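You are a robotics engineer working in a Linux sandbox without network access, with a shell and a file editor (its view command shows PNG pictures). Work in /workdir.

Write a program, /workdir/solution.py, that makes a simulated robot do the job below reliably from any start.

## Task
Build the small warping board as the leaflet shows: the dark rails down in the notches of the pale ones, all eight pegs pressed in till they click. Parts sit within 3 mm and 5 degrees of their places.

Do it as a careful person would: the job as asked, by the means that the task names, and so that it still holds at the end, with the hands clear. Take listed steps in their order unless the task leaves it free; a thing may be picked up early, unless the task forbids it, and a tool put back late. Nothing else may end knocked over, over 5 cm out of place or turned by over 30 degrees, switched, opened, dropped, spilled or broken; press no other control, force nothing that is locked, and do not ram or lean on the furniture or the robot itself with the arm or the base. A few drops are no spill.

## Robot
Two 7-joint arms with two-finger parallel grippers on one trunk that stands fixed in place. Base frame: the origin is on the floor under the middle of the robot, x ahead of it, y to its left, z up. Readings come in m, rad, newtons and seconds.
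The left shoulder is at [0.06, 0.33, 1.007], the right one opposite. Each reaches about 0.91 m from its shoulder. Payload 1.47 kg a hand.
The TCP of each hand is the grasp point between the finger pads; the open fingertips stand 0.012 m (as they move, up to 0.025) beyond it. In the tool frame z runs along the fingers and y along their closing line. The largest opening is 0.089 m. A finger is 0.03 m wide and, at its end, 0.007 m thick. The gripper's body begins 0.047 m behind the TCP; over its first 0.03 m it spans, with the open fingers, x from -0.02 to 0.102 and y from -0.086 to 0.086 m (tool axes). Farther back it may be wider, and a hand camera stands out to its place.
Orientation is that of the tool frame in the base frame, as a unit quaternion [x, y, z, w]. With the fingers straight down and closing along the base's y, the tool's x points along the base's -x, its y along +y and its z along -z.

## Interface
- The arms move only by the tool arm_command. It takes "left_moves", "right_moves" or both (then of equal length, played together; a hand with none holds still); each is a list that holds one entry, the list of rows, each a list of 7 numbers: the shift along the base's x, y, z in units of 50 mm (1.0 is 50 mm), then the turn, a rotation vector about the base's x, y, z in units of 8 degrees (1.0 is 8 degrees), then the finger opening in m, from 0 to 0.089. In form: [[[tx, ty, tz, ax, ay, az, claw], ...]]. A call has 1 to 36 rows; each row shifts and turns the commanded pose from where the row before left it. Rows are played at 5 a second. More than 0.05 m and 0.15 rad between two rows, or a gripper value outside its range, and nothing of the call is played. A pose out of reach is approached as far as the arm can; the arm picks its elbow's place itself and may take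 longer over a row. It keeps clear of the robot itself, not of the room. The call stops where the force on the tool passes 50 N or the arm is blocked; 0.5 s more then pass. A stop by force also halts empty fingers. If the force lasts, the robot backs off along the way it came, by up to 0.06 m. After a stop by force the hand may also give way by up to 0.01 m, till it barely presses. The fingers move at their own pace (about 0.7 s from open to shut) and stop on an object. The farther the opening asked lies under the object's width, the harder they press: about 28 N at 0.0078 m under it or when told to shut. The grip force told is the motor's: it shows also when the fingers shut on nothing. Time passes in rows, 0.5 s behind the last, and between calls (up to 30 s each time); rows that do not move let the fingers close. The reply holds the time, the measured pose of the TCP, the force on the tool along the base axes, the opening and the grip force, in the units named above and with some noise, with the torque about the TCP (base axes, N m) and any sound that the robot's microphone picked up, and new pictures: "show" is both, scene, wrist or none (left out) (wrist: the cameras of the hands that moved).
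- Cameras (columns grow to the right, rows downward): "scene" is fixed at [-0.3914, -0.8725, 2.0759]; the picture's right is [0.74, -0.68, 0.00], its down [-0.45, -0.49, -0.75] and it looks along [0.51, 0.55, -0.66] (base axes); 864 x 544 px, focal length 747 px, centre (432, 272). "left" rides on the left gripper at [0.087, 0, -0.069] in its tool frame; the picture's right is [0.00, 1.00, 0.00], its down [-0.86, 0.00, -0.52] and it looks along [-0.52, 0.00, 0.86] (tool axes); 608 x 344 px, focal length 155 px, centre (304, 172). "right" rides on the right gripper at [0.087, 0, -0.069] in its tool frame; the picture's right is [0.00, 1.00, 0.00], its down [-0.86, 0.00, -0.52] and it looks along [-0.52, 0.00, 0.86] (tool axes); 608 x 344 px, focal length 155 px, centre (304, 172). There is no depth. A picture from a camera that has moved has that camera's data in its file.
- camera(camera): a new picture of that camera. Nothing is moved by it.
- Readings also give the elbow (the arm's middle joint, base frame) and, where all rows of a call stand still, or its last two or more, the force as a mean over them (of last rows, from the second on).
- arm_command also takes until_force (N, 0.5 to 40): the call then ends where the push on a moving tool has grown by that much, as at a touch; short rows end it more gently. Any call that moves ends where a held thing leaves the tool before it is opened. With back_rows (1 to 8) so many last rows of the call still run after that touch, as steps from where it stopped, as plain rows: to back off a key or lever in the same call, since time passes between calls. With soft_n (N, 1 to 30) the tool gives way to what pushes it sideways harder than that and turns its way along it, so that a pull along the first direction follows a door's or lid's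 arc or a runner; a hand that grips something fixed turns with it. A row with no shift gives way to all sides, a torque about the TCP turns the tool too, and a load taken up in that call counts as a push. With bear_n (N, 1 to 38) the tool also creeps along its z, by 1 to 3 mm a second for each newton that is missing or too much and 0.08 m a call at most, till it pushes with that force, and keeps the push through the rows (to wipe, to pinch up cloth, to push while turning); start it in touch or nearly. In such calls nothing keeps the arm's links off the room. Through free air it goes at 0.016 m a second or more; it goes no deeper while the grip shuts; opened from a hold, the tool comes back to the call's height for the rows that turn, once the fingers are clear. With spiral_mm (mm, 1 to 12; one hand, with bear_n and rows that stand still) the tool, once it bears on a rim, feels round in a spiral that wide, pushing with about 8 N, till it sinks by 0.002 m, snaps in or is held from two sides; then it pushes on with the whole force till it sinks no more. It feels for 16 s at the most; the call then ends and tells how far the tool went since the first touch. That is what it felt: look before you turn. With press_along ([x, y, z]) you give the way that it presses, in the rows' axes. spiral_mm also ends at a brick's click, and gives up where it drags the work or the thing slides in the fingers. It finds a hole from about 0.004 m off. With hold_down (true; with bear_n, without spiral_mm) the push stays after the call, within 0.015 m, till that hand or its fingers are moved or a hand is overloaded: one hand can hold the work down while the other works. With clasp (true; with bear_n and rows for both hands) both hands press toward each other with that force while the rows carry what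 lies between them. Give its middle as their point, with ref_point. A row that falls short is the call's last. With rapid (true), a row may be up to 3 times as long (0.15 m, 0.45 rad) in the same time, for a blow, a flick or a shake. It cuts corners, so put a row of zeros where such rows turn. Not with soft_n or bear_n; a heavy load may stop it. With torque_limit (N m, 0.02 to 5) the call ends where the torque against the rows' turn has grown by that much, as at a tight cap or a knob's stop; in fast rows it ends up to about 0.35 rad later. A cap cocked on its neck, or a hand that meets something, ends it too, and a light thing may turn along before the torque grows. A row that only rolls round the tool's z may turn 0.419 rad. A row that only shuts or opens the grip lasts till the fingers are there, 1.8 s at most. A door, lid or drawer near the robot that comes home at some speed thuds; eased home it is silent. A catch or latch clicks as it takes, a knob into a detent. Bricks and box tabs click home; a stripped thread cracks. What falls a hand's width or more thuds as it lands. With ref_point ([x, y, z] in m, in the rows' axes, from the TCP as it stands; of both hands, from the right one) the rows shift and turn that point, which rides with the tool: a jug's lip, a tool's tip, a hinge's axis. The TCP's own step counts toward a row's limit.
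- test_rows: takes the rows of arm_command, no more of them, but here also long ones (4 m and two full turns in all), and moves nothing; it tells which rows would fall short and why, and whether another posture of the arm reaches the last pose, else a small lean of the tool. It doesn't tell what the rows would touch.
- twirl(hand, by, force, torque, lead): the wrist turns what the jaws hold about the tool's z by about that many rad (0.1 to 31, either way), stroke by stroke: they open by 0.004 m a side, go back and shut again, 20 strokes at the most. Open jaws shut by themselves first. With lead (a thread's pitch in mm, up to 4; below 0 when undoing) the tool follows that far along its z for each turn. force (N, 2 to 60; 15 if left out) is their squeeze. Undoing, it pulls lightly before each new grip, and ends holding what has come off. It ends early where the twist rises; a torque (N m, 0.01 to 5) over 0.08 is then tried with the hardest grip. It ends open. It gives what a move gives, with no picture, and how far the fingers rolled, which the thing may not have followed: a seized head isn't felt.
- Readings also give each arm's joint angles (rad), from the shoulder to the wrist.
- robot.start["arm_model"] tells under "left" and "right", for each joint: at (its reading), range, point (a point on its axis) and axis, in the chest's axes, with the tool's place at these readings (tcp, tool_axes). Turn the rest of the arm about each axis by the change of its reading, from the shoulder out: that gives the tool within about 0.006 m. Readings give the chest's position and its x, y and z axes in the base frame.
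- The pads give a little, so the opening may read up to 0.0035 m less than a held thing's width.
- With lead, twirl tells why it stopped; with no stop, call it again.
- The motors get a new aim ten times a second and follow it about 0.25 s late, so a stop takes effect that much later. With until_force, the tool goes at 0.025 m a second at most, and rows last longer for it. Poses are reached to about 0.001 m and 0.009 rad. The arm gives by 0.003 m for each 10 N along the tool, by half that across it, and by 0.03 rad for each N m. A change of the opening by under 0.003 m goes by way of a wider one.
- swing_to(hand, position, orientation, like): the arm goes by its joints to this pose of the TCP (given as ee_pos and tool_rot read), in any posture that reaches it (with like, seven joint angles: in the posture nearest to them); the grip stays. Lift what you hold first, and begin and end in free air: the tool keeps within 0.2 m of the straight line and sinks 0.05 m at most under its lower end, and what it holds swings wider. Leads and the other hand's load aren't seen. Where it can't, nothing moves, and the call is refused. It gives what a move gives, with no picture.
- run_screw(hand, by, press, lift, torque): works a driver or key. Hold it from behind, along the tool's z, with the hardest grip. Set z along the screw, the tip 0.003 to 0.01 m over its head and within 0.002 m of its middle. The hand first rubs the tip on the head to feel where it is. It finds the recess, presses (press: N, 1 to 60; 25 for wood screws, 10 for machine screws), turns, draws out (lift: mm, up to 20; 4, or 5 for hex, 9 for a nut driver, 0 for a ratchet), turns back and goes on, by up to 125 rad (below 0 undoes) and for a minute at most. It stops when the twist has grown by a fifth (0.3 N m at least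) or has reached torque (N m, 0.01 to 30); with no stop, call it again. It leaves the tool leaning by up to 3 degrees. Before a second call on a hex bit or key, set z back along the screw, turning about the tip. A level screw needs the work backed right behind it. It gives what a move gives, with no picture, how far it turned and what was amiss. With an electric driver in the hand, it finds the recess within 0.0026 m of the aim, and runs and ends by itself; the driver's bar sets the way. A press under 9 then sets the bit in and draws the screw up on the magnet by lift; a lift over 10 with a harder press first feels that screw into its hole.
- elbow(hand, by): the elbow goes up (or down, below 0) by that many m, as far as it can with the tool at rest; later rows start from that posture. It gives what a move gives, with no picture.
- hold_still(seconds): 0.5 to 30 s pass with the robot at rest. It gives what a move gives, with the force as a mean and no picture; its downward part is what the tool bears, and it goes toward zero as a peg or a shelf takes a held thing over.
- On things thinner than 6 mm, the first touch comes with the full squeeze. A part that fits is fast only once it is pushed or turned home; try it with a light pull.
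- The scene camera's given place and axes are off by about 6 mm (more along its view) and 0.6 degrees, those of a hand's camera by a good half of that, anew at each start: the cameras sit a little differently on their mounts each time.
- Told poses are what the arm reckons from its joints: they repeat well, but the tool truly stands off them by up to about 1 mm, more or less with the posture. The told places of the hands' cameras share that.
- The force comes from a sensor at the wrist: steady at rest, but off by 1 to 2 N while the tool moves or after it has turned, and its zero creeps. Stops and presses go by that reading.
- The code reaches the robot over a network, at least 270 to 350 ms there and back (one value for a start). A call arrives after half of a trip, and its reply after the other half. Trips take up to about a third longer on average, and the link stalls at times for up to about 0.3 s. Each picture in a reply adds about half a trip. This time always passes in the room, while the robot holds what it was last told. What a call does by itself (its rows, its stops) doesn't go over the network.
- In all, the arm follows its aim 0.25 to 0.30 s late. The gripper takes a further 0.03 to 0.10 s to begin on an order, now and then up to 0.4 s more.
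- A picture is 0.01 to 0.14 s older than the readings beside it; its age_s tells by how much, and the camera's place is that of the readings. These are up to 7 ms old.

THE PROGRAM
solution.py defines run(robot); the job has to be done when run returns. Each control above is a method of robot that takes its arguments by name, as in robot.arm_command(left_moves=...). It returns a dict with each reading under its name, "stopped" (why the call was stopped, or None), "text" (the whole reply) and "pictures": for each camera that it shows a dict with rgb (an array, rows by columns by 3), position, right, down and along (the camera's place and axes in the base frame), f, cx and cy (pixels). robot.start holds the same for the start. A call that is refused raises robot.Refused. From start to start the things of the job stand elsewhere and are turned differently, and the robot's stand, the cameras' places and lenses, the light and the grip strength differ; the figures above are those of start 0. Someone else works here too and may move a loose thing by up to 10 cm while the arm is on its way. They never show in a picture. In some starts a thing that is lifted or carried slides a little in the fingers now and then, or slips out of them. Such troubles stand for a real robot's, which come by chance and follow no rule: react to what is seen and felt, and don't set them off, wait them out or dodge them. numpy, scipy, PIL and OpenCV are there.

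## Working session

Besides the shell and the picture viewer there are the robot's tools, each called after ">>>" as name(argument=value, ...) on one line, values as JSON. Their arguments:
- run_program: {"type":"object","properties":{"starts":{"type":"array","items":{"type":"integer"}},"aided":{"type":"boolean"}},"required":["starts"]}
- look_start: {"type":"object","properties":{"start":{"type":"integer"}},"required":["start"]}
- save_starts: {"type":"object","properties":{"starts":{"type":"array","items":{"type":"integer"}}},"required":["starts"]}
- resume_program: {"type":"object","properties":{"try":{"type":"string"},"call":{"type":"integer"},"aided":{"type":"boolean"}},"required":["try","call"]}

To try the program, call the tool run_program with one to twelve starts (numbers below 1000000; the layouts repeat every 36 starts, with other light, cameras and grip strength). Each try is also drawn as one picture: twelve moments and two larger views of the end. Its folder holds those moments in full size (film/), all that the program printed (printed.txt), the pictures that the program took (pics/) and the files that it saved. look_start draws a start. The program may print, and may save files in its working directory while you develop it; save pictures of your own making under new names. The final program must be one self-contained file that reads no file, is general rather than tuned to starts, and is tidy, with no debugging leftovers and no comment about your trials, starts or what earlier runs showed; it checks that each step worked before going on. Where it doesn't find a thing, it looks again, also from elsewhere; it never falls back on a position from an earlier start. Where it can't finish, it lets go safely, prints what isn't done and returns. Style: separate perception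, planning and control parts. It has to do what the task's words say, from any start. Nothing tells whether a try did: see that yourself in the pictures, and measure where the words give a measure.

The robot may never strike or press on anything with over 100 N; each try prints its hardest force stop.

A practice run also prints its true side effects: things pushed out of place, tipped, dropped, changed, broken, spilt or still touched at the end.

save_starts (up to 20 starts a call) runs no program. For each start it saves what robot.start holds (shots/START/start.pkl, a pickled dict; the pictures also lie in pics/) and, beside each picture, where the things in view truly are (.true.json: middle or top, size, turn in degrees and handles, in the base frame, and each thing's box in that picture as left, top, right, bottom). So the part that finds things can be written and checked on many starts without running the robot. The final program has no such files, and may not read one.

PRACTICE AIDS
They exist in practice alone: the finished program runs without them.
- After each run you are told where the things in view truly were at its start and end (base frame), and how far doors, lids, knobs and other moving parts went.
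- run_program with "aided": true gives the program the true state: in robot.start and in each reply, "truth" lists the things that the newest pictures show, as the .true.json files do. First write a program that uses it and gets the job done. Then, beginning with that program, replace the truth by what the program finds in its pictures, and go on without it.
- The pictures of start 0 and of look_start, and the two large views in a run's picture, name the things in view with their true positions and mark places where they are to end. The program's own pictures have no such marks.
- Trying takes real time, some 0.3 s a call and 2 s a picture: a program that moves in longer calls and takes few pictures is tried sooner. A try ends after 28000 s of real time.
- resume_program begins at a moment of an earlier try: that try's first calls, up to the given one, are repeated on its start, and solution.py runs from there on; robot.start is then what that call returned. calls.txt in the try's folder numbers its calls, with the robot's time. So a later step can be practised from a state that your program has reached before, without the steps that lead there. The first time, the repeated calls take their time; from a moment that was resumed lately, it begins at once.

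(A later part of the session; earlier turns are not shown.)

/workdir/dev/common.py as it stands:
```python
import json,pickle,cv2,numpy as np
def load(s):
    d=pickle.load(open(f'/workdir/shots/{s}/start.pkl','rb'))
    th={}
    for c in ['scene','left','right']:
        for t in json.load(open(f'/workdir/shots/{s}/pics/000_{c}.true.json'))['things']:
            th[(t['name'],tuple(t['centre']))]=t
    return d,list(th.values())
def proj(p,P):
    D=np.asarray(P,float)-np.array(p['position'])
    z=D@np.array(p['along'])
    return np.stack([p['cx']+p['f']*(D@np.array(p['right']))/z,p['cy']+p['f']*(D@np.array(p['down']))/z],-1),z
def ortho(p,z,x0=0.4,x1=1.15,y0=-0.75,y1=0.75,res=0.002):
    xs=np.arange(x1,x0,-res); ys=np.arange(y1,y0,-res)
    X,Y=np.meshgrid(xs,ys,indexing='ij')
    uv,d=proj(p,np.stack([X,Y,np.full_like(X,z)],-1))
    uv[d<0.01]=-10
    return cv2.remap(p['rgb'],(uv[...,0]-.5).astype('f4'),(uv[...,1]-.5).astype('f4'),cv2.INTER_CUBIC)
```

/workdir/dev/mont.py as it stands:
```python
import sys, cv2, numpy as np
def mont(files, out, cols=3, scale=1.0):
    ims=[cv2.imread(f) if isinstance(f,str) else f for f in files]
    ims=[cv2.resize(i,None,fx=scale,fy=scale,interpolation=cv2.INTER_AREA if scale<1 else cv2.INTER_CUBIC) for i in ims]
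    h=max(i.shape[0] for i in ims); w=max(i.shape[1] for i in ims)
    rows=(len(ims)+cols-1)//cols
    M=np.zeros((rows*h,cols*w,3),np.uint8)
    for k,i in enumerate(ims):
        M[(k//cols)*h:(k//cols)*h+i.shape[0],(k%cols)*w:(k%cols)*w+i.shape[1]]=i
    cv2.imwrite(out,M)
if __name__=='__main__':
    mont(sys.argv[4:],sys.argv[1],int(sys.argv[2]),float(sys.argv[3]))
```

>>> run_program(starts=[108,111,114,117,120,123,126,129,132,135,138,141])

```text
start 108: the program ran to its end; ended at 632 s after 284 calls; force stops 0; side effects: none; picture: runs/022_start108/film.png
truly, at the start (base frame, m): long pale rail middle [0.628, 0.109, 0.75], turned -107.0 degrees; long pale rail middle [0.757, 0.018, 0.75], turned -77.0 degrees; short dark rail middle [0.785, -0.204, 0.75], turned 165.0 degrees; short dark rail middle [0.708, -0.325, 0.75], turned 23.0 degrees; board peg middle [0.622, 0.469, 0.793], turned 179.0 degrees; board peg middle [0.621, 0.419, 0.793], turned 179.0 degrees; board peg middle [0.621, 0.369, 0.793], turned 179.0 degrees; board peg middle [0.62, 0.319, 0.793], turned 179.0 degrees; board peg middle [0.682, 0.469, 0.793], turned 179.0 degrees; board peg middle [0.681, 0.419, 0.793], turned 179.0 degrees; board peg middle [0.681, 0.369, 0.793], turned 179.0 degrees; board peg middle [0.68, 0.319, 0.793], turned 179.0 degrees; door middle [0.1, 0.772, 0.999], turned to 0.0 degrees (shut 0.0, open 100.0)
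truly, at the end (base frame, m): long pale rail middle [0.603, 0.098, 0.75], turned -89.0 degrees; long pale rail middle [0.747, 0.101, 0.75], turned -89.0 degrees; short dark rail middle [0.677, -0.014, 0.75], turned -179.0 degrees; short dark rail middle [0.673, 0.214, 0.75], turned 1.0 degrees; board peg middle [0.746, 0.139, 0.789], turned 150.0 degrees; board peg middle [0.748, 0.062, 0.789], turned 114.0 degrees; board peg middle [0.745, 0.215, 0.788], turned 130.0 degrees; board peg middle [0.749, -0.013, 0.789], turned 118.0 degrees; board peg middle [0.602, 0.136, 0.788], turned 147.0 degrees; board peg middle [0.604, 0.06, 0.789], turned 108.0 degrees; board peg middle [0.601, 0.212, 0.789], turned 128.0 degrees; board peg middle [0.605, -0.016, 0.788], turned 113.0 degrees; peg stand middle [0.651, 0.394, 0.752], turned -91.0 degrees
truly, parts that move: door turns from 0 (shut) to 100 (open) degrees: 0 at the start, 0 to 0 on the way, 0 at the end
Done: the rails are joined, and all eight pegs have clicked.

start 111: the program ran to its end; ended at 665 s after 292 calls; force stops 0; side effects: none; picture: runs/022_start111/film.png
truly, at the start (base frame, m): long pale rail middle [0.619, -0.002, 0.75], turned 89.0 degrees; long pale rail middle [0.749, -0.027, 0.75], turned -75.0 degrees; short dark rail middle [0.556, -0.239, 0.75], turned -91.0 degrees; short dark rail middle [0.79, -0.31, 0.75], turned 82.0 degrees; board peg middle [0.653, 0.357, 0.793], turned 159.0 degrees; board peg middle [0.636, 0.31, 0.793], turned 159.0 degrees; board peg middle [0.618, 0.263, 0.793], turned 159.0 degrees; board peg middle [0.601, 0.216, 0.793], turned 159.0 degrees; board peg middle [0.709, 0.336, 0.793], turned 159.0 degrees; board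 peg middle [0.692, 0.289, 0.793], turned 159.0 degrees; board peg middle [0.674, 0.242, 0.793], turned 159.0 degrees; board peg middle [0.657, 0.195, 0.793], turned 159.0 degrees; door lever middle [0.339, 0.722, 1.021], turned to -0.0 degrees (shut 0.0, open 40.0); door middle [0.05, 0.722, 0.999], turned to 0.0 degrees (shut 0.0, open 100.0)
truly, at the end (base frame, m): long pale rail middle [0.609, -0.068, 0.75], turned 106.0 degrees; long pale rail middle [0.748, -0.03, 0.75], turned -74.0 degrees; short dark rail middle [0.71, -0.158, 0.75], turned -164.0 degrees; short dark rail middle [0.647, 0.061, 0.75], turned 16.0 degrees; board peg middle [0.737, 0.007, 0.788], turned 131.0 degrees; board peg middle [0.758, -0.066, 0.789], turned 131.0 degrees; board peg middle [0.717, 0.08, 0.789], turned 122.0 degrees; board peg middle [0.78, -0.139, 0.789], turned 130.0 degrees; board peg middle [0.599, -0.032, 0.789], turned 125.0 degrees; board peg middle [0.62, -0.105, 0.789], turned 102.0 degrees; board peg middle [0.578, 0.041, 0.789], turned 115.0 degrees; board peg middle [0.641, -0.178, 0.788], turned 60.0 degrees; peg stand middle [0.655, 0.276, 0.752], turned -110.0 degrees; door lever middle [0.339, 0.722, 1.021], turned to -0.0 degrees (shut 0.0, open 40.0)
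truly, parts that move: door lever turns from 0 (shut) to 40 (open) degrees: -0 at the start, -0 to -0 on the way, -0 at the end; door turns from 0 (shut) to 100 (open) degrees: 0 at the start, 0 to 0 on the way, 0 at the end
Done: the rails are joined, and all eight pegs have clicked.

start 114: the program ran to its end; ended at 622 s after 267 calls; force stops 0; side effects: none; picture: runs/022_start114/film.png
truly, at the start (base frame, m): long pale rail middle [0.625, -0.082, 0.75], turned 74.0 degrees; long pale rail middle [0.752, -0.136, 0.75], turned 97.0 degrees; short dark rail middle [0.679, -0.355, 0.75], turned -12.0 degrees; short dark rail middle [0.674, -0.477, 0.75], turned -7.0 degrees; board peg middle [0.632, 0.246, 0.793], turned -146.0 degrees; board peg middle [0.66, 0.205, 0.793], turned -146.0 degrees; board peg middle [0.688, 0.163, 0.793], turned -146.0 degrees; board peg middle [0.717, 0.122, 0.793], turned -146.0 degrees; board peg middle [0.682, 0.28, 0.793], turned -146.0 degrees; board peg middle [0.71, 0.238, 0.793], turned -146.0 degrees; board peg middle [0.738, 0.197, 0.793], turned -146.0 degrees; board peg middle [0.766, 0.156, 0.793], turned -146.0 degrees; peg stand middle [0.699, 0.201, 0.752], turned -56.0 degrees
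truly, at the end (base frame, m): long pale rail middle [0.575, -0.102, 0.75], turned 89.0 degrees; long pale rail middle [0.719, -0.104, 0.75], turned 89.0 degrees; short dark rail middle [0.645, -0.217, 0.75], turned 0.0 degrees; short dark rail middle [0.648, 0.011, 0.75], turned 0.0 degrees; board peg middle [0.718, -0.142, 0.789], turned -173.0 degrees; board peg middle [0.72, 0.01, 0.788], turned -149.0 degrees; board peg middle [0.718, -0.218, 0.789], turned 161.0 degrees; board peg middle [0.574, -0.216, 0.788], turned -163.0 degrees; board peg middle [0.72, -0.066, 0.788], turned 175.0 degrees; board peg middle [0.576, -0.065, 0.789], turned -151.0 degrees; board peg middle [0.575, -0.141, 0.789], turned -166.0 degrees; board peg middle [0.576, 0.012, 0.788], turned -152.0 degrees; door lever middle [0.339, 0.622, 1.021], turned to -0.0 degrees (shut 0.0, open 40.0); peg stand middle [0.699, 0.201, 0.752], turned -56.0 degrees
truly, parts that move: door lever turns from 0 (shut) to 40 (open) degrees: -0 at the start, -0 to -0 on the way, -0 at the end; door turns from 0 (shut) to 100 (open) degrees: 0 at the start, 0 to 0 on the way, 0 at the end
Done: the rails are joined, and all eight pegs have clicked.

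start 117: the program ran to its end; ended at 655 s after 283 calls; force stops 0; side effects: none; picture: runs/022_start117/film.png
truly, at the start (base frame, m): long pale rail middle [0.599, -0.054, 0.75], turned -82.0 degrees; long pale rail middle [0.722, 0.002, 0.75], turned 96.0 degrees; short dark rail middle [0.652, -0.275, 0.75], turned -15.0 degrees; short dark rail middle [0.7, -0.37, 0.75], turned -175.0 degrees; board peg middle [0.59, 0.402, 0.793], turned -171.0 degrees; board peg middle [0.598, 0.352, 0.793], turned -171.0 degrees; board peg middle [0.606, 0.303, 0.793], turned -171.0 degrees; board peg middle [0.614, 0.254, 0.793], turned -171.0 degrees; board peg middle [0.649, 0.411, 0.793], turned -171.0 degrees; board peg middle [0.657, 0.362, 0.793], turned -171.0 degrees; board peg middle [0.666, 0.313, 0.793], turned -171.0 degrees; board peg middle [0.674, 0.263, 0.793], turned -171.0 degrees; door lever middle [0.339, 0.722, 1.021], turned to -0.0 degrees (shut 0.0, open 40.0); door middle [0.05, 0.722, 0.999], turned to 0.0 degrees (shut 0.0, open 100.0)
truly, at the end (base frame, m): long pale rail middle [0.575, 0.034, 0.75], turned -89.0 degrees; long pale rail middle [0.72, 0.036, 0.75], turned 91.0 degrees; short dark rail middle [0.65, -0.079, 0.75], turned 1.0 degrees; short dark rail middle [0.645, 0.149, 0.75], turned -179.0 degrees; board peg middle [0.719, 0.074, 0.788], turned 167.0 degrees; board peg middle [0.721, -0.002, 0.788], turned 113.0 degrees; board peg middle [0.718, 0.15, 0.789], turned -135.0 degrees; board peg middle [0.722, -0.077, 0.789], turned 115.0 degrees; board peg middle [0.574, 0.072, 0.788], turned 163.0 degrees; board peg middle [0.576, -0.004, 0.788], turned 106.0 degrees; board peg middle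 [0.573, 0.148, 0.789], turned -142.0 degrees; board peg middle [0.578, -0.08, 0.789], turned -154.0 degrees; peg stand middle [0.632, 0.332, 0.752], turned -81.0 degrees
truly, parts that move: door lever turns from 0 (shut) to 40 (open) degrees: -0 at the start, -0 to -0 on the way, -0 at the end; door turns from 0 (shut) to 100 (open) degrees: 0 at the start, 0 to 0 on the way, 0 at the end
Taking stock: a part slipped out of the left hand.
Taking stock: a dark rail is not where it was.
Done: the rails are joined, and all eight pegs have clicked.

start 120: the program ran to its end; ended at 1138 s after 448 calls; force stops 0; side effects: none; picture: runs/022_start120/film.png
truly, at the start (base frame, m): long pale rail middle [0.683, -0.003, 0.75], turned -84.0 degrees; long pale rail middle [0.834, 0.036, 0.75], turned -89.0 degrees; short dark rail middle [0.727, -0.214, 0.75], turned -7.0 degrees; short dark rail middle [0.802, -0.319, 0.75], turned -10.0 degrees; board peg middle [0.599, 0.362, 0.793], turned -148.0 degrees; board peg middle [0.625, 0.32, 0.793], turned -148.0 degrees; board peg middle [0.651, 0.277, 0.793], turned -148.0 degrees; board peg middle [0.677, 0.235, 0.793], turned -148.0 degrees; board peg middle [0.65, 0.394, 0.793], turned -148.0 degrees; board peg middle [0.676, 0.351, 0.793], turned -148.0 degrees; board peg middle [0.702, 0.309, 0.793], turned -148.0 degrees; board peg middle [0.729, 0.266, 0.793], turned -148.0 degrees; door lever middle [0.389, 0.772, 1.021], turned to -0.0 degrees (shut 0.0, open 40.0); door middle [0.1, 0.772, 0.999], turned to 0.0 degrees (shut 0.0, open 100.0)
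truly, at the end (base frame, m): long pale rail middle [0.593, 0.038, 0.75], turned -88.0 degrees; long pale rail middle [0.737, 0.044, 0.75], turned -88.0 degrees; short dark rail middle [0.669, -0.073, 0.75], turned 3.0 degrees; short dark rail middle [0.661, 0.155, 0.75], turned 3.0 degrees; board peg middle [0.739, 0.006, 0.79], turned -177.0 degrees; board peg middle [0.594, 0.0, 0.789], turned -87.0 degrees; board peg middle [0.741, -0.07, 0.789], turned -111.0 degrees; board peg middle [0.597, -0.076, 0.789], turned -152.0 degrees; board peg middle [0.735, 0.082, 0.789], turned -175.0 degrees; board peg middle [0.592, 0.076, 0.789], turned -142.0 degrees; board peg middle [0.733, 0.158, 0.788], turned -149.0 degrees; board peg middle [0.589, 0.152, 0.789], turned -137.0 degrees; peg stand middle [0.663, 0.317, 0.752], turned -59.0 degrees
truly, parts that move: door lever turns from 0 (shut) to 40 (open) degrees: -0 at the start, -0 to -0 on the way, -0 at the end; door turns from 0 (shut) to 100 (open) degrees: 0 at the start, 0 to 0 on the way, 0 at the end
Taking stock: a pale rail is not where it was.
Taking stock: the left arm does not reach its goal.
Taking stock: the left arm does not reach its goal.
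Taking stock: a pale rail is not where it was.
Taking stock: a peg does not find its hole.
Done: the rails are joined, and all eight pegs have clicked.

start 123: the program ran to its end; ended at 728 s after 311 calls; force stops 0; side effects: none; picture: runs/022_start123/film.png
truly, at the start (base frame, m): long pale rail middle [0.589, 0.02, 0.75], turned -109.0 degrees; long pale rail middle [0.747, -0.022, 0.75], turned -109.0 degrees; short dark rail middle [0.755, -0.243, 0.75], turned -22.0 degrees; short dark rail middle [0.654, -0.372, 0.75], turned -20.0 degrees; board peg middle [0.564, 0.394, 0.793], turned -160.0 degrees; board peg middle [0.581, 0.347, 0.793], turned -160.0 degrees; board peg middle [0.598, 0.3, 0.793], turned -160.0 degrees; board peg middle [0.615, 0.253, 0.793], turned -160.0 degrees; board peg middle [0.62, 0.415, 0.793], turned -160.0 degrees; board peg middle [0.637, 0.368, 0.793], turned -160.0 degrees; board peg middle [0.654, 0.321, 0.793], turned -160.0 degrees; board peg middle [0.671, 0.274, 0.793], turned -160.0 degrees; peg stand middle [0.618, 0.334, 0.752], turned -70.0 degrees
truly, at the end (base frame, m): long pale rail middle [0.583, 0.041, 0.75], turned -92.0 degrees; long pale rail middle [0.727, 0.037, 0.75], turned -92.0 degrees; short dark rail middle [0.652, -0.075, 0.75], turned -1.0 degrees; short dark rail middle [0.659, 0.153, 0.75], turned -1.0 degrees; board peg middle [0.728, 0.075, 0.789], turned 172.0 degrees; board peg middle [0.726, -0.001, 0.788], turned -140.0 degrees; board peg middle [0.73, 0.151, 0.789], turned -136.0 degrees; board peg middle [0.58, -0.073, 0.788], turned 10.0 degrees; board peg middle [0.585, 0.079, 0.788], turned 166.0 degrees; board peg middle [0.582, 0.003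, 0.789], turned -151.0 degrees; board peg middle [0.587, 0.155, 0.789], turned -141.0 degrees; board peg middle [0.724, -0.077, 0.789], turned -151.0 degrees; peg stand middle [0.617, 0.334, 0.752], turned -70.0 degrees
truly, parts that move: door lever turns from 0 (shut) to 40 (open) degrees: -0 at the start, -0 to -0 on the way, -0 at the end
Taking stock: a part slipped out of the right hand.
Taking stock: a part slipped out of the left hand.
Done: the rails are joined, and all eight pegs have clicked.

start 126: the program ran to its end; ended at 621 s after 271 calls; force stops 0; side effects: none; picture: runs/022_start126/film.png
truly, at the start (base frame, m): long pale rail middle [0.579, 0.008, 0.75], turned -87.0 degrees; long pale rail middle [0.738, 0.095, 0.75], turned 93.0 degrees; short dark rail middle [0.667, -0.239, 0.75], turned 13.0 degrees; short dark rail middle [0.705, -0.372, 0.75], turned 12.0 degrees; board peg middle [0.557, 0.41, 0.793], turned 175.0 degrees; board peg middle [0.553, 0.36, 0.793], turned 175.0 degrees; board peg middle [0.55, 0.31, 0.793], turned 175.0 degrees; board peg middle [0.546, 0.26, 0.793], turned 175.0 degrees; board peg middle [0.617, 0.405, 0.793], turned 175.0 degrees; board peg middle [0.613, 0.355, 0.793], turned 175.0 degrees; board peg middle [0.609, 0.305, 0.793], turned 175.0 degrees; board peg middle [0.605, 0.255, 0.793], turned 175.0 degrees; peg stand middle [0.581, 0.333, 0.752], turned -95.0 degrees
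truly, at the end (base frame, m): long pale rail middle [0.577, 0.008, 0.75], turned -87.0 degrees; long pale rail middle [0.72, 0.015, 0.75], turned 93.0 degrees; short dark rail middle [0.654, -0.102, 0.75], turned 3.0 degrees; short dark rail middle [0.643, 0.125, 0.75], turned 3.0 degrees; board peg middle [0.718, 0.053, 0.789], turned 145.0 degrees; board peg middle [0.579, -0.03, 0.789], turned 101.0 degrees; board peg middle [0.571, 0.122, 0.789], turned 120.0 degrees; board peg middle [0.726, -0.099, 0.79], turned 127.0 degrees; board peg middle [0.575, 0.045, 0.789], turned 139.0 degrees; board peg middle [0.722, -0.023, 0.789], turned 109.0 degrees; board peg middle [0.715, 0.129, 0.788], turned 125.0 degrees; board peg middle [0.582, -0.106, 0.789], turned 94.0 degrees; peg stand middle [0.581, 0.333, 0.752], turned -95.0 degrees
Done: the rails are joined, and all eight pegs have clicked.

start 129: the program ran to its end; ended at 578 s after 238 calls; force stops 0; side effects: none; picture: runs/022_start129/film.png
truly, at the start (base frame, m): long pale rail middle [0.575, 0.088, 0.75], turned -90.0 degrees; long pale rail middle [0.662, 0.008, 0.75], turned -97.0 degrees; short dark rail middle [0.692, -0.202, 0.75], turned 8.0 degrees; short dark rail middle [0.634, -0.298, 0.75], turned 0.0 degrees; board peg middle [0.692, 0.483, 0.793], turned 174.0 degrees; board peg middle [0.686, 0.434, 0.793], turned 174.0 degrees; board peg middle [0.681, 0.384, 0.793], turned 174.0 degrees; board peg middle [0.675, 0.334, 0.793], turned 174.0 degrees; board peg middle [0.751, 0.477, 0.793], turned 174.0 degrees; board peg middle [0.746, 0.427, 0.793], turned 174.0 degrees; board peg middle [0.74, 0.377, 0.793], turned 174.0 degrees; board peg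 middle [0.735, 0.328, 0.793], turned 174.0 degrees; door lever middle [0.339, 0.822, 1.021], turned to -0.0 degrees (shut 0.0, open 40.0); door middle [0.05, 0.822, 0.999], turned to 0.0 degrees (shut 0.0, open 100.0)
truly, at the end (base frame, m): long pale rail middle [0.574, 0.088, 0.75], turned -89.0 degrees; long pale rail middle [0.719, 0.087, 0.75], turned -89.0 degrees; short dark rail middle [0.648, -0.027, 0.75], turned 0.0 degrees; short dark rail middle [0.645, 0.201, 0.75], turned 0.0 degrees; board peg middle [0.574, 0.126, 0.789], turned 146.0 degrees; board peg middle [0.575, 0.049, 0.789], turned 112.0 degrees; board peg middle [0.574, 0.201, 0.789], turned 119.0 degrees; board peg middle [0.576, -0.027, 0.789], turned 103.0 degrees; board peg middle [0.762, 0.182, 0.749], turned 163.0 degrees; board peg middle [0.719, 0.049, 0.789], turned 119.0 degrees; board peg middle [0.718, 0.201, 0.789], turned 123.0 degrees; board peg middle [0.72, -0.027, 0.789], turned 110.0 degrees; peg stand middle [0.713, 0.406, 0.752], turned -96.0 degrees
truly, parts that move: door lever turns from 0 (shut) to 40 (open) degrees: -0 at the start, -0 to -0 on the way, -0 at the end; door turns from 0 (shut) to 100 (open) degrees: 0 at the start, 0 to 0 on the way, 0 at the end
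Taking stock: a part slipped out of the left hand.
Not done: 1 of the eight pegs have not clicked in.

start 132: the program ran to its end; ended at 594 s after 247 calls; force stops 0; side effects: none; picture: runs/022_start132/film.png
truly, at the start (base frame, m): long pale rail middle [0.594, -0.025, 0.75], turned -88.0 degrees; long pale rail middle [0.681, -0.047, 0.75], turned 79.0 degrees; short dark rail middle [0.654, -0.283, 0.75], turned 7.0 degrees; short dark rail middle [0.728, -0.376, 0.75], turned -168.0 degrees; board peg middle [0.683, 0.356, 0.793], turned 156.0 degrees; board peg middle [0.662, 0.311, 0.793], turned 156.0 degrees; board peg middle [0.642, 0.265, 0.793], turned 156.0 degrees; board peg middle [0.621, 0.219, 0.793], turned 156.0 degrees; board peg middle [0.737, 0.332, 0.793], turned 156.0 degrees; board peg middle [0.717, 0.286, 0.793], turned 156.0 degrees; board peg middle [0.697, 0.24, 0.793], turned 156.0 degrees; board peg middle [0.676, 0.195, 0.793], turned 156.0 degrees; peg stand middle [0.679, 0.276, 0.752], turned -114.0 degrees; leaflet middle [0.936, 0.187, 0.873], turned -90.0 degrees
truly, at the end (base frame, m): long pale rail middle [0.591, -0.026, 0.75], turned -89.0 degrees; long pale rail middle [0.735, -0.023, 0.75], turned 91.0 degrees; short dark rail middle [0.665, -0.138, 0.75], turned 1.0 degrees; short dark rail middle [0.662, 0.09, 0.75], turned -179.0 degrees; board peg middle [0.735, 0.015, 0.789], turned 128.0 degrees; board peg middle [0.736, -0.061, 0.789], turned 116.0 degrees; board peg middle [0.734, 0.091, 0.788], turned 119.0 degrees; board peg middle [0.737, -0.137, 0.789], turned 127.0 degrees; board peg middle [0.591, 0.012, 0.789], turned 125.0 degrees; board peg middle [0.592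, -0.064, 0.788], turned 100.0 degrees; board peg middle [0.59, 0.088, 0.789], turned 116.0 degrees; board peg middle [0.593, -0.14, 0.789], turned 103.0 degrees; peg stand middle [0.679, 0.276, 0.752], turned -114.0 degrees; door lever middle [0.339, 0.722, 1.021], turned to -0.0 degrees (shut 0.0, open 40.0)
truly, parts that move: door lever turns from 0 (shut) to 40 (open) degrees: -0 at the start, -0 to -0 on the way, -0 at the end
Taking stock: the fingers did not get hold of a dark rail.
Done: the rails are joined, and all eight pegs have clicked.

start 135: the program ran to its end; ended at 614 s after 270 calls; force stops 0; side effects: none; picture: runs/022_start135/film.png
truly, at the start (base frame, m): long pale rail middle [0.606, -0.085, 0.75], turned -78.0 degrees; long pale rail middle [0.748, -0.058, 0.75], turned -95.0 degrees; short dark rail middle [0.643, -0.271, 0.75], turned 1.0 degrees; short dark rail middle [0.615, -0.365, 0.75], turned -19.0 degrees; board peg middle [0.56, 0.365, 0.793], turned 177.0 degrees; board peg middle [0.557, 0.315, 0.793], turned 177.0 degrees; board peg middle [0.555, 0.265, 0.793], turned 177.0 degrees; board peg middle [0.552, 0.215, 0.793], turned 177.0 degrees; board peg middle [0.62, 0.362, 0.793], turned 177.0 degrees; board peg middle [0.617, 0.312, 0.793], turned 177.0 degrees; board peg middle [0.615, 0.262, 0.793], turned 177.0 degrees; board peg middle [0.612, 0.212, 0.793], turned 177.0 degrees; door lever middle [0.339, 0.722, 1.021], turned to -0.0 degrees (shut 0.0, open 40.0); door middle [0.05, 0.722, 0.999], turned to 0.0 degrees (shut 0.0, open 100.0)
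truly, at the end (base frame, m): long pale rail middle [0.576, -0.084, 0.75], turned -90.0 degrees; long pale rail middle [0.72, -0.084, 0.75], turned -90.0 degrees; short dark rail middle [0.648, 0.03, 0.75], turned 0.0 degrees; short dark rail middle [0.648, -0.198, 0.75], turned 0.0 degrees; board peg middle [0.721, -0.046, 0.789], turned 131.0 degrees; board peg middle [0.721, -0.122, 0.788], turned 120.0 degrees; board peg middle [0.576, 0.03, 0.788], turned 107.0 degrees; board peg middle [0.721, -0.198, 0.788], turned 137.0 degrees; board peg middle [0.576, -0.047, 0.789], turned 135.0 degrees; board peg middle [0.576, -0.122, 0.79], turned 102.0 degrees; board peg middle [0.721, 0.03, 0.789], turned 112.0 degrees; board peg middle [0.576, -0.198, 0.788], turned 95.0 degrees; peg stand middle [0.586, 0.288, 0.752], turned -93.0 degrees
truly, parts that move: door lever turns from 0 (shut) to 40 (open) degrees: -0 at the start, -0 to -0 on the way, -0 at the end; door turns from 0 (shut) to 100 (open) degrees: 0 at the start, 0 to 0 on the way, 0 at the end
Taking stock: a dark rail is not where it was.
Done: the rails are joined, and all eight pegs have clicked.

start 138: the program ran to its end; ended at 686 s after 290 calls; force stops 0; side effects: none; picture: runs/022_start138/film.png
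truly, at the start (base frame, m): long pale rail middle [0.607, -0.023, 0.75], turned -66.0 degrees; long pale rail middle [0.745, -0.028, 0.75], turned -84.0 degrees; short dark rail middle [0.658, -0.271, 0.75], turned 2.0 degrees; short dark rail middle [0.656, -0.335, 0.75], turned -1.0 degrees; board peg middle [0.598, 0.382, 0.793], turned -180.0 degrees; board peg middle [0.598, 0.332, 0.793], turned -180.0 degrees; board peg middle [0.599, 0.282, 0.793], turned -180.0 degrees; board peg middle [0.599, 0.232, 0.793], turned -180.0 degrees; board peg middle [0.658, 0.382, 0.793], turned -180.0 degrees; board peg middle [0.658, 0.332, 0.793], turned -180.0 degrees; board peg middle [0.659, 0.282, 0.793], turned -180.0 degrees; board peg middle [0.659, 0.232, 0.793], turned -180.0 degrees; door lever middle [0.339, 0.722, 1.021], turned to -0.0 degrees (shut 0.0, open 40.0); door middle [0.05, 0.722, 0.999], turned to 0.0 degrees (shut 0.0, open 100.0)
truly, at the end (base frame, m): long pale rail middle [0.602, -0.043, 0.75], turned -83.0 degrees; long pale rail middle [0.745, -0.028, 0.75], turned -83.0 degrees; short dark rail middle [0.687, -0.149, 0.75], turned 6.0 degrees; short dark rail middle [0.66, 0.078, 0.75], turned 6.0 degrees; board peg middle [0.741, 0.01, 0.789], turned 149.0 degrees; board peg middle [0.75, -0.066, 0.789], turned 125.0 degrees; board peg middle [0.732, 0.085, 0.789], turned 118.0 degrees; board peg middle [0.759, -0.141, 0.788], turned 148.0 degrees; board peg middle [0.598, -0.006, 0.788], turned 143.0 degrees; board peg middle [0.607, -0.081, 0.789], turned 109.0 degrees; board peg middle [0.589, 0.07, 0.789], turned 111.0 degrees; board peg middle [0.616, -0.157, 0.789], turned 101.0 degrees; peg stand middle [0.628, 0.306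, 0.752], turned -89.0 degrees
truly, parts that move: door lever turns from 0 (shut) to 40 (open) degrees: -0 at the start, -0 to -0 on the way, -0 at the end; door turns from 0 (shut) to 100 (open) degrees: 0 at the start, 0 to 0 on the way, 0 at the end
Taking stock: a part slipped out of the left hand.
Done: the rails are joined, and all eight pegs have clicked.

start 141: the program ran to its end; ended at 631 s after 276 calls; force stops 0; side effects: none; picture: runs/022_start141/film.png
truly, at the start (base frame, m): long pale rail middle [0.638, 0.067, 0.75], turned -84.0 degrees; long pale rail middle [0.756, 0.128, 0.75], turned -89.0 degrees; short dark rail middle [0.809, -0.144, 0.75], turned -16.0 degrees; short dark rail middle [0.686, -0.28, 0.75], turned 172.0 degrees; board peg middle [0.632, 0.485, 0.793], turned -171.0 degrees; board peg middle [0.64, 0.436, 0.793], turned -171.0 degrees; board peg middle [0.647, 0.386, 0.793], turned -171.0 degrees; board peg middle [0.655, 0.337, 0.793], turned -171.0 degrees; board peg middle [0.691, 0.494, 0.793], turned -171.0 degrees; board peg middle [0.699, 0.445, 0.793], turned -171.0 degrees; board peg middle [0.706, 0.395, 0.793], turned -171.0 degrees; board peg middle [0.714, 0.346, 0.793], turned -171.0 degrees; door lever middle [0.389, 0.822, 1.021], turned to -0.0 degrees (shut 0.0, open 40.0); door middle [0.1, 0.822, 0.999], turned to 0.0 degrees (shut 0.0, open 100.0)
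truly, at the end (base frame, m): long pale rail middle [0.608, 0.12, 0.75], turned -90.0 degrees; long pale rail middle [0.752, 0.123, 0.75], turned -90.0 degrees; short dark rail middle [0.679, 0.236, 0.75], turned 1.0 degrees; short dark rail middle [0.681, 0.008, 0.75], turned -179.0 degrees; board peg middle [0.752, 0.162, 0.789], turned 158.0 degrees; board peg middle [0.753, 0.085, 0.789], turned 124.0 degrees; board peg middle [0.751, 0.237, 0.788], turned 126.0 degrees; board peg middle [0.753, 0.009, 0.788], turned 126.0 degrees; board peg middle [0.608, 0.158, 0.789], turned 156.0 degrees; board peg middle [0.608, 0.082, 0.789], turned 119.0 degrees; board peg middle [0.607, 0.234, 0.789], turned 124.0 degrees; board peg middle [0.609, 0.006, 0.789], turned 109.0 degrees; peg stand middle [0.673, 0.415, 0.752], turned -81.0 degrees
truly, parts that move: door lever turns from 0 (shut) to 40 (open) degrees: -0 at the start, -0 to -0 on the way, -0 at the end; door turns from 0 (shut) to 100 (open) degrees: 0 at the start, 0 to 0 on the way, 0 at the end
Done: the rails are joined, and all eight pegs have clicked.
```

View /workdir/runs/022_start129/film.png

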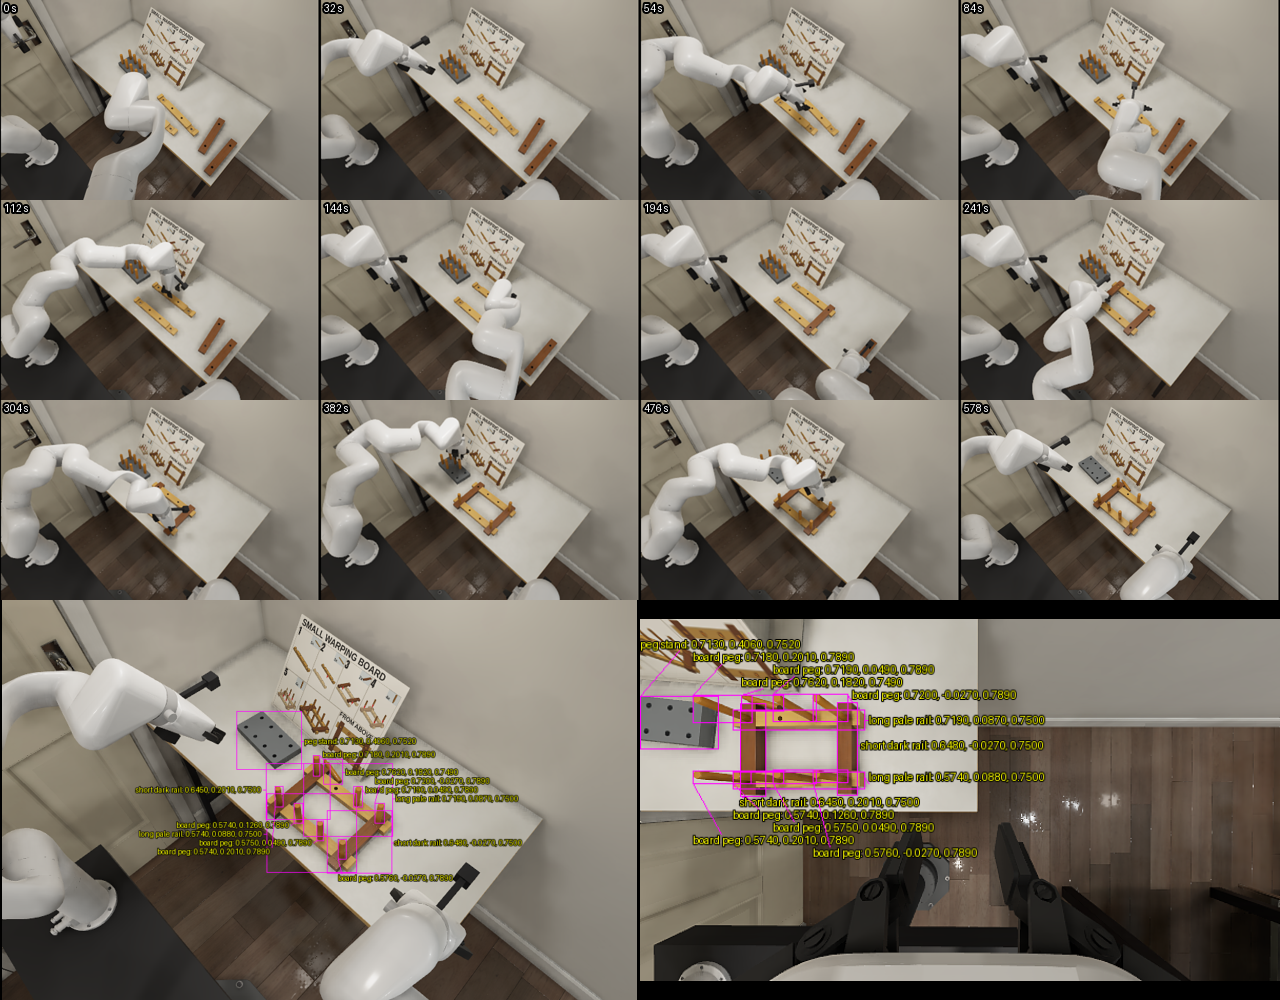

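```bash
cd /workdir; ls runs/022_start129 runs/022_start129/pics | tail -50; tail -60 runs/022_start129/calls.txt | cut -c1-220; cat dev/src/90_debug.py; cat dev/replay.py; cat dev/t_fuzz.py
```

```text
143_right.json
143_right.png
148_left.json
148_left.png
157_left.json
157_left.png
165_left.json
165_left.png
174_left.json
174_left.png
181_left.json
181_left.png
190_left.json
190_left.png
196_left.json
196_left.png
205_left.json
205_left.png
212_left.json
212_left.png
221_left.json
221_left.png
227_left.json
227_left.png
236_left.json
236_left.png
243_left.json
243_left.png
251_left.json
251_left.png
258_left.json
258_left.png
270_left.json
270_left.png
271_right.json
271_right.png
273_left.json
273_left.png
274_left.json
274_left.png
275_left.json
275_left.png
279_left.json
279_left.png
280_right.json
280_right.png
281_left.json
281_left.png
282_right.json
282_right.png
179 426.6 s arm_command
180 428.7 s arm_command
181 430.0 s arm_command
182 432.1 s arm_command
183 434.9 s arm_command
184 436.6 s arm_command
185 440.5 s arm_command
186 441.8 s arm_command
187 443.7 s arm_command
188 448.5 s arm_command
189 450.5 s arm_command
190 453.6 s arm_command
191 454.9 s arm_command
192 457.1 s arm_command
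193 461.7 s arm_command
194 463.9 s arm_command
195 465.2 s arm_command
196 467.1 s arm_command
197 469.6 s arm_command
198 471.3 s arm_command
199 476.1 s arm_command
200 477.5 s arm_command
201 479.4 s arm_command
202 484.2 s arm_command
203 486.0 s arm_command
204 489.1 s arm_command
205 490.4 s arm_command
206 492.6 s arm_command
207 497.0 s arm_command
208 499.1 s arm_command
209 500.5 s arm_command
210 502.8 s arm_command
211 505.5 s arm_command
212 507.1 s arm_command
213 514.3 s arm_command
214 515.6 s arm_command
215 517.5 s arm_command
216 522.1 s arm_command
217 523.9 s arm_command
218 527.0 s arm_command
219 528.4 s arm_command
220 530.5 s arm_command
221 534.8 s arm_command
222 536.3 s arm_command
223 538.2 s arm_command
224 540.9 s arm_command
225 542.8 s elbow
226 544.9 s arm_command
227 546.3 s arm_command
228 547.8 s arm_command
229 550.6 s arm_command
230 553.8 s arm_command
231 556.1 s arm_command
232 558.4 s arm_command
233 568.2 s arm_command
234 570.4 s arm_command
235 571.7 s arm_command
236 573.2 s arm_command
237 575.6 s arm_command
238 577.2 s arm_command


# ---- development recorder (not part of the final program) ----
import pickle as _pk, traceback as _tb, time as _tm
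np.set_printoptions(precision=1, suppress=True, linewidth=250)
_LOG = []; _REC = []; _ST = {'t': 0, 'n': 0, 'truth': None}
_CAP = 1800
def _log(*a): _LOG.append(f"[{_ST['n']} {_ST['t']}] " + ' '.join(str(x) for x in a))
class _Proxy:
    def __init__(s, r): s._r = r; s.start = r.start; s.Refused = r.Refused; _REC.append(('start', {}, {**r.start, 'pictures': dict(r.start.get('pictures', {}))}))
    def __getattr__(s, n):
        def call(**kw):
            r = getattr(s._r, n)(**kw); _REC.append((n, kw, {**r, 'pictures': dict(r.get('pictures', {}))}))
            _ST['n'] += 1; _ST['t'] = r.get('time', _ST['t'])
            if _ST['t'] > _CAP and not _ST.get('capped'): _ST['capped'] = 1; raise RuntimeError('time cap')
            if r.get('truth'): _ST['truth'] = r['truth']
            if r.get('stopped') and 'as much as was asked' not in r['stopped'] and 'sank and bears' not in r['stopped']: _log('STOPPED', r['stopped'])
            if r.get('heard'): _log('heard', r['heard'])
            ex = {k: v for k, v in r.items() if not k.startswith(('left_', 'right_', 'stopped in row', 'chest', 'left joints', 'right joints')) and k not in ('stopped', 'text', 'time', 'truth', 'pictures', 'heard')}
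            if ex and n != 'elbow': _log('EXTRA', ex)
            return r
        return call
def _ps(p): return f"{p.p*1000}y{p.yaw/DEG:.1f}"
def _ts(p): return f"{p.p*1000}y{tool_yaw(p)/DEG:.0f}l{np.arcsin(p.R[2,0])/DEG:.0f}"
def _fmt(x):
    if isinstance(x, Pose): return _ts(x) if x.R[2, 2] < -0.2 else _ps(x)
    if isinstance(x, Body): return x.kind + (_ps(x.pose) if x.kind != 'peg' else f"{x.pose.p*1000}ax{x.pose.R[:,2]*10}")
    if isinstance(x, Arm): return x.hand
    if isinstance(x, tuple) and hasattr(x, '_fields'): return type(x).__name__ + '(' + ' '.join(_fmt(v) for v in x) + ')'
    if isinstance(x, (list, tuple)): return '[' + ' '.join(_fmt(v) for v in x) + ']'
    if isinstance(x, np.ndarray): return str(x * 1000).replace('\n', '')
    if isinstance(x, float): return f'{x:.4f}'
    return str(x) if not isinstance(x, View) else 'V'
def _wrap(cls, name, before=None, after=None):
    if not hasattr(cls, name): return
    f = getattr(cls, name)
    def g(self, *a, **k):
        c = before(self, *a, **k) if before else None
        t = _tm.process_time(); r = f(self, *a, **k); _ST['dt'] = _tm.process_time() - t
        if after: after(self, r, c, *a, **k)
        return r
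    setattr(cls, name, g)
_fit = fit
def fit(*a, **k):
    _ST['ag'] = _fit(*a, **k); return _ST['ag']
def _force(a): return np.array(a.reply.get(f"{a.hand}_mean force", a.reply[f"{a.hand}_force"]))
def _terr(x):
    T = _ST['truth']; T = T.get('things', T) if isinstance(T, dict) else T
    d = [x.bar.p - t['centre'] for t in T or [] if x.kind in t['name'] and (x.kind == 'stand') == ('stand' in t['name'])]
    return min(d, key=np.linalg.norm) * 1000 if d else None
def _after_track(b, r, old, views, *a, **k):
    held = b.load.body if b.load else None
    s = ' '.join(f"{x.kind[:2]}{'*' if x is held else ''}{int(g.share*100)}/{g.expected}" for x, g in _ST['ag'].items() if g.expected or x is held)
    _log(f"  track {_ST['dt']:.1f}s", s, 'gone', _fmt(r[1]) if r[1] else '')
    if b.load and old:
        d = old.pose.inverse() @ b.load.pose
        _log('  load moved', held.kind, d.p * 1000, 'deg', rotation_vector(d.R) / DEG, 'in tool', b.load.pose.p * 1000, 'err', _terr(held), 'seen', held in r[0])
    if not b.fastened:
        A, B = b.of_kind('pale'); j = A.pose.local(joints('pale', B.pose)); j = j[np.argsort(j[:, 0])]
        if abs(abs(j[0, 1]) - .144) < .01 and abs(j[0, 2]) < .001: _log('  pales: shear %.2f spacing %.2f %.2f' % (j[:, 0].mean() * 1000, *(np.abs(j[:, 1]) * 1000 - 144)))
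_wrap(Bench, 'track', lambda b, *a, **k: b.load, _after_track)
_wrap(Bench, 'level_off', lambda b, x, t: None if b.lies_flat(x) else _log('  level_off', x.kind, (x.bar([(-BAR_SIZE[x.kind][0] / 3, 0, 0), (BAR_SIZE[x.kind][0] / 3, 0, 0)])[:, 2] - b.table_z - BAR_SIZE[x.kind][2] / 2) * 1000))
for _c, _ns in ((Planner, 'next_step'), (Bench, 'discover calibrate')):
    for _n in _ns.split(): _wrap(_c, _n, None, lambda s, r, c, *a, _n=_n, **k: _log(_n, f"{_ST['dt']:.1f}s", _fmt(r)))
_wrap(Bench, 'search', None, lambda b, r, c, v, x, **k: _log('search', f"{_ST['dt']:.1f}s", r, _fmt(x), 'in', x.holder and x.holder.kind, 'err', _terr(x)))
_wrap(Bench, 'measure_surroundings', None, lambda b, r, c, *a: _log('table', round(b.table_z, 4), _fmt(b.table_limits), _fmt(b.leaflet), 'err', *[_terr(x) for x in b.rails]))
_wrap(Arm, 'feel', None, lambda a, r, c, *g, **k: _log('  feel' + 'WAY' * (len(g) > 1), r, 'off', (a.pose.p - g[-1].p) * 1000, 'F', _force(a)))
_wrap(Arm, 'push', None, lambda a, r, c, *g, **k: None if k.get('pace', 0) > .006 else _log('  push off', (a.pose.p - g[-1].p) * 1000, 'z %.1f' % (a.pose.p[2] * 1000), 'F', _force(a)))
_wrap(Arm, 'feel_round', lambda a, *x, **k: a.pose.p, lambda a, r, c, *g, **k: _log('  press', g, k, 'went', (a.pose.p - c) * 1000, 'z %.1f' % (a.pose.p[2] * 1000), 'F', _force(a)))
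_wrap(Arm, 'raise_elbow', lambda a: (a.joints[2], a.reply[a.hand + '_elbow'], a.told.p), lambda a, r, c: c[0] != a.joints[2] and _log('  elbow', a.hand, c[0], c[1], '->', a.joints[2], a.reply[a.hand + '_elbow'], (a.told.p - c[2]) * 1000))
_wrap(Arm, 'settle', lambda *a, **k: _ST['n'], lambda a, r, c, goal, pts, *x, **k: _log('  settle', _ST['n'] - c, _fmt(a.pose(pts) - goal(pts))))
_wrap(Job, 'seat', None, lambda j, r, c, *a: _log('SEAT', r))
_wrap(Job, 'gauge', lambda j, *a: j.bench.load.pose, lambda j, r, c, a, *x: _log('  gauge', c.local(j.bench.load.pose.p) * 1000, 'err', _terr(Body('peg', a.pose @ j.bench.load.pose))))
_wrap(Job, 'take_stock', lambda *a, **k: _log('TAKE STOCK'))
_si = Setback.__init__
def _sinit(s, *a):
    _si(s, *a); _log('SETBACK', *a); _ST['sb'] = _ST.get('sb', 0) + 1
    if _ST['sb'] == 12: raise RuntimeError('too many setbacks')
Setback.__init__ = _sinit
_run = run
def run(robot):
    try: _run(_Proxy(robot))
    except Exception: _log(_tb.format_exc()); print('CRASH', _tb.format_exc().splitlines()[-1])
    finally:
        if not getattr(robot, 'start', {}).get('replay'):
            open('log.txt', 'w').write('\n'.join(_LOG) + '\n'); _pk.dump(_REC, open('rec.pkl', 'wb'))
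# replays a recorded run offline and draws the fits:  replay.py RUN [call numbers...]
import sys,pickle,importlib.util,os,numpy as np,cv2
from mont import mont
def module(path):
    sp=importlib.util.spec_from_file_location('S',path); S=importlib.util.module_from_spec(sp); sp.loader.exec_module(S); return S
class End(BaseException): pass
class Fake:
    class Refused(Exception): pass
    def __init__(s,rec,last=None): s.rec=rec; s.i=0; s.start={**rec[0][2],'replay':True}; s.last=last or len(rec)-1
    def __getattr__(s,n):
        def call(**kw):
            s.i+=1
            if s.i>s.last: raise End()
            r=s.rec[s.i][2]; return {**r,'pictures':dict(r['pictures'])}
        return call
def draw(S,view,scene,k=3):
    im=cv2.resize(np.clip(view.image*200,0,255).astype('u1')[...,::-1],None,fx=k,fy=k,interpolation=cv2.INTER_CUBIC)
    for b in scene:
        m=S.match_edges(view,b,scene,2)
        if m is None or not len(m.points): continue
        P,e,_=S.misfits(m); px=view.project(P)[0]
        for p,f,ee in zip(px,m.found,e):
            cv2.circle(im,tuple(int(v) for v in np.round(((p+.5)*k-.5)*16)),16,(0,255,0) if f and abs(ee)<.8 else (255,0,255) if f else (255,0,0),-1,cv2.LINE_AA,4)
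    return im
def run(folder,calls,code=None,crop=(150,20,460,260),k=2,cols=2,quiet=False):
    code=code or (folder+'/solution.py' if os.path.exists(folder+'/solution.py') else '/workdir/solution.py')
    S=module(code); rec=pickle.load(open(folder+'/rec.pkl','rb')); F=Fake(rec,max(calls) if calls else None); ims=[]
    def after(b,r,c,views,*a,**kw):
        if F.i in calls:
            for v in views:
                im=draw(S,v,b.bodies,k)[crop[1]*k:crop[3]*k,crop[0]*k:crop[2]*k].copy(); cv2.putText(im,str(F.i),(5,20),0,.7,(0,0,255),2); ims.append(im)
    S._wrap(S.Bench,'track',None,after)
    try: S.run(F)
    except End: pass
    if ims: mont(ims,'/workdir/dev/a.png',cols)
    return S
if __name__=='__main__':
    S=run('/workdir/runs/'+sys.argv[1],[int(a) for a in sys.argv[2:]],os.environ.get('CODE'),**eval(os.environ.get('OPT','{}')))
    print('\n'.join(l[:200] for l in S._LOG[-int(os.environ.get('TAIL',3)):]))
# planner fuzz: a rail is moved by up to 10 cm at some stage, and a peg is dropped at some stage
from t_plan import *
def fuzz(seed,verbose=False):
    g=np.random.default_rng(seed); d,b=bench_of(seed%36); P=Planner(b,Reach(d)); t0=time.time()
    n=iter(range(100)); k=g.integers(0,4); out=play(b,P,verbose,lambda:next(n)>=k or len(b.frame)==4)
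    st=P.next_step()
    if st and len(b.frame)<4:
        r=st.body
        for _ in range(100):
            p=r.pose.shifted(g.uniform(.03,.1)*heading(g.uniform(0,7))).turned(g.uniform(-.3,.3)*UP); a=footprint(r.kind,p)
            if P.margin_on_table(a)>-.01 and P.gap_to_fixtures(a)>0 and all(gap_between(a,footprint(o.kind,o.pose))>.002 for o in b.rails if o is not r): r.pose=p; out.append('[mv]'); break
    k=g.integers(0,8); out+=play(b,P,verbose,lambda:len(b.frame)==4 and len(b.fastened)>=k)
    st=P.next_step()
    if isinstance(st,Insert):
        r=st.body; sp=Space(b,[r])
        for _ in range(200):
            u=g.uniform(); p=lying_pose('peg',u*r.pose.p+(1-u)*st.hole.seat+g.normal(0,.05,3),g.uniform(0,7),.74)
            if P.margin_on_table(footprint('peg',p))>0 and sp.body_clearance('peg',p)>0.0002: r.pose=p; r.holder=None; out.append('[drop]'); break
        out+=play(b,P,verbose)
    print(seed,'BAD' if P.open_holes() else 'ok',' '.join(out),f'{time.time()-t0:.0f}s',flush=True)
if __name__=='__main__':
    if len(sys.argv)==2: fuzz(int(sys.argv[1]),True)
    else:
        for s in range(int(sys.argv[1]),int(sys.argv[2])): fuzz(s)
```

```bash
cd /workdir/dev; cat t_plan.py; cat state.py; cat lg.sh; cat f.sh; ls
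```

```text
# dry run of the planner on the true layouts
import sys,time
sys.path.insert(0,'/workdir')
import solution as S
from solution import *
from common import load
def bench_of(s):
    d,th=load(s); b=Bench(); b.table_z=.74
    for k in('pale','dark'):
        for r,t in zip(b.of_kind(k),[t for t in th if k in t['name']]): r.pose=lying_pose(k,t['centre'],t['yaw']*DEG,.74)
    pg=[t for t in th if t['name']=='board peg']; c=np.mean([t['centre'] for t in pg],0)
    b.relocate(b.stand,Pose.level((c[0],c[1],.7525),(pg[0]['yaw']+90)*DEG))
    # table edge from the start pictures
    v=b.view('right',d['pictures']['right'],Pose((.7,-.1,1)))
    lay=TopMap.layer([v],'table',.74); xs=TopMap.X[:,0]; ys=TopMap.Y[0]
    near=xs[np.argmax(lay[:,np.abs(ys-d['right_ee_pos'][1])<.06].mean(1)>.5)]
    right=ys[np.argmax(lay[(xs>near+.005)&(xs<near+.03)].mean(0)>.5)]
    co=np.vstack([x.corners() for x in b.bodies]).max(0)
    b.table_limits=np.array([(near,right),(max(co[0],near+.35),co[1]+.02)])
    b.leaflet=Area(Pose((near+.44,right+.63,.74)),np.array([.1,.23]))
    return d,b
def play(b,P,verbose=False,until=None):
    out=[]
    for k in range(25):
        j=P.joined_rails(); b.frame=b.of_kind('pale')+j if j else []
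        if not P.open_holes() or (until and until()): break
        st=P.next_step()
        if verbose: print(S._fmt(st))
        if st is None: out.append('NONE'); break
        x=st.body
        if isinstance(st,Drag): x.pose=x.pose.shifted(st.shift); out.append(f'DRAG{x.kind[:2]}{st.hand[0]}')
        elif isinstance(st,Carry):
            g=BAR[x.kind].inverse()@st.grip
            x.pose=st.target; out.append(f"{x.kind[:2]}{'J' if st.joins else '-'}{st.hand[0]}{np.arcsin(g.R[2,0])/DEG:.0f}/{abs(g.p[0])*1000:.0f}")
        else:
            x.pose,x.holder=Pose(st.hole.seat),st.hole.holder; out.append(f'{st.hand[0]}{np.arcsin(st.grip.R[2,0])/DEG:.0f}'+'s'*(x.holder is b.stand))
            if x.holder is not b.stand:
                pr=P.next_step(); out[-1]+=f'({pr.hand[0]*(pr.hand!=st.hand)}{abs(np.arcsin(pr.touch.R[2,0])/DEG):.0f})' if isinstance(pr,Press) else '(NOPRESS)'
                b.fastened.append(x)
    return out
def dry(s,verbose=False):
    d,b=bench_of(s); P=Planner(b,Reach(d)); t0=time.time(); out=play(b,P,verbose); c=P.board()
    print(s,' '.join(out),f'| {c.p[0]:.3f} {c.p[1]:.2f} {wrap(c.yaw-np.pi/2,np.pi)/DEG:.0f} edge {b.table_limits[0,0]:.3f} {time.time()-t0:.0f}s',flush=True)
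if __name__=='__main__':
    for s in (map(int,sys.argv[1:]) if len(sys.argv)>1 else range(36)): dry(s,len(sys.argv)>1)
# replays a run up to a call and gives its Job
from replay import *
def state(run,call,code=None):
    folder='/workdir/runs/'+run
    S=module(code or folder+'/solution.py'); rec=pickle.load(open(folder+'/rec.pkl','rb')); F=Fake(rec,call); J=[]
    S._wrap(S.Job,'__init__',None,lambda j,*a:J.append(j))
    try: S.run(F)
    except End: pass
    return S,J[0]
def dump(job,path):
    b=job.bench; al=b.rails+[b.stand]+b.pegs
    pickle.dump(dict(poses=[(x.pose.p,x.pose.R,al.index(x.holder) if x.holder else None) for x in al],z=b.table_z,lim=b.table_limits,
      leaf=b.leaflet and (b.leaflet.pose.p,b.leaflet.half_size),frame=[al.index(x) for x in b.frame],fast=[al.index(x) for x in b.fastened]),open(path,'wb'))
def restore(S,path):
    d=pickle.load(open(path,'rb')); b=S.Bench(); al=b.rails+[b.stand]+b.pegs
    for x,(p,R,h) in zip(al,d['poses']): x.pose=S.Pose(p,R); x.holder=None if h is None else al[h]
    b.table_z=d['z']; b.table_limits=d['lim']; b.leaflet=d['leaf'] and S.Area(S.Pose(d['leaf'][0]),d['leaf'][1]); b.frame=[al[i] for i in d['frame']]; b.fastened=[al[i] for i in d['fast']]
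    return b
#!/bin/bash
# short log:  lg.sh GLOB
for f in /workdir/runs/$1/log.txt; do echo "== $(basename $(dirname $f)) $(tail -1 $f | cut -d' ' -f1,2) snaps $(grep -c 'heard snap' $f) steps $(grep -c next_step $f) $(grep ' table ' $f | tail -1 | cut -d' ' -f4)"; grep -h "SETBACK\|SEAT False\|STOPPED\|Error\|heard\|out of reach" $f | grep -v "heard snap$" | cut -c1-150; done
#!/bin/bash
cut -c1-${W:-200} /workdir/runs/$1/log.txt | grep -v "${X:-elbow}" | awk -v a=$2 -v b=$3 '{n=substr($1,2)+0} n>=a&&n<=b'
a.png
bexp.sh
build.sh
common.py
e.py
ed.py
elb.py
exp1.py
exp2.py
exp3.py
f.sh
final_a.py
lg.sh
m1.png
mont.py
multi.py
replay.py
sol.py
src
st.py
state.py
t_cal.py
t_cal2.py
t_fing.py
t_fuzz.py
t_plan.py
x1.py
x2.py
x3.py
x4.py
x5.py
x6.py
x7.py
x8.py
x9.py
xlib.py
y1.py
y2.py
y3.py
```

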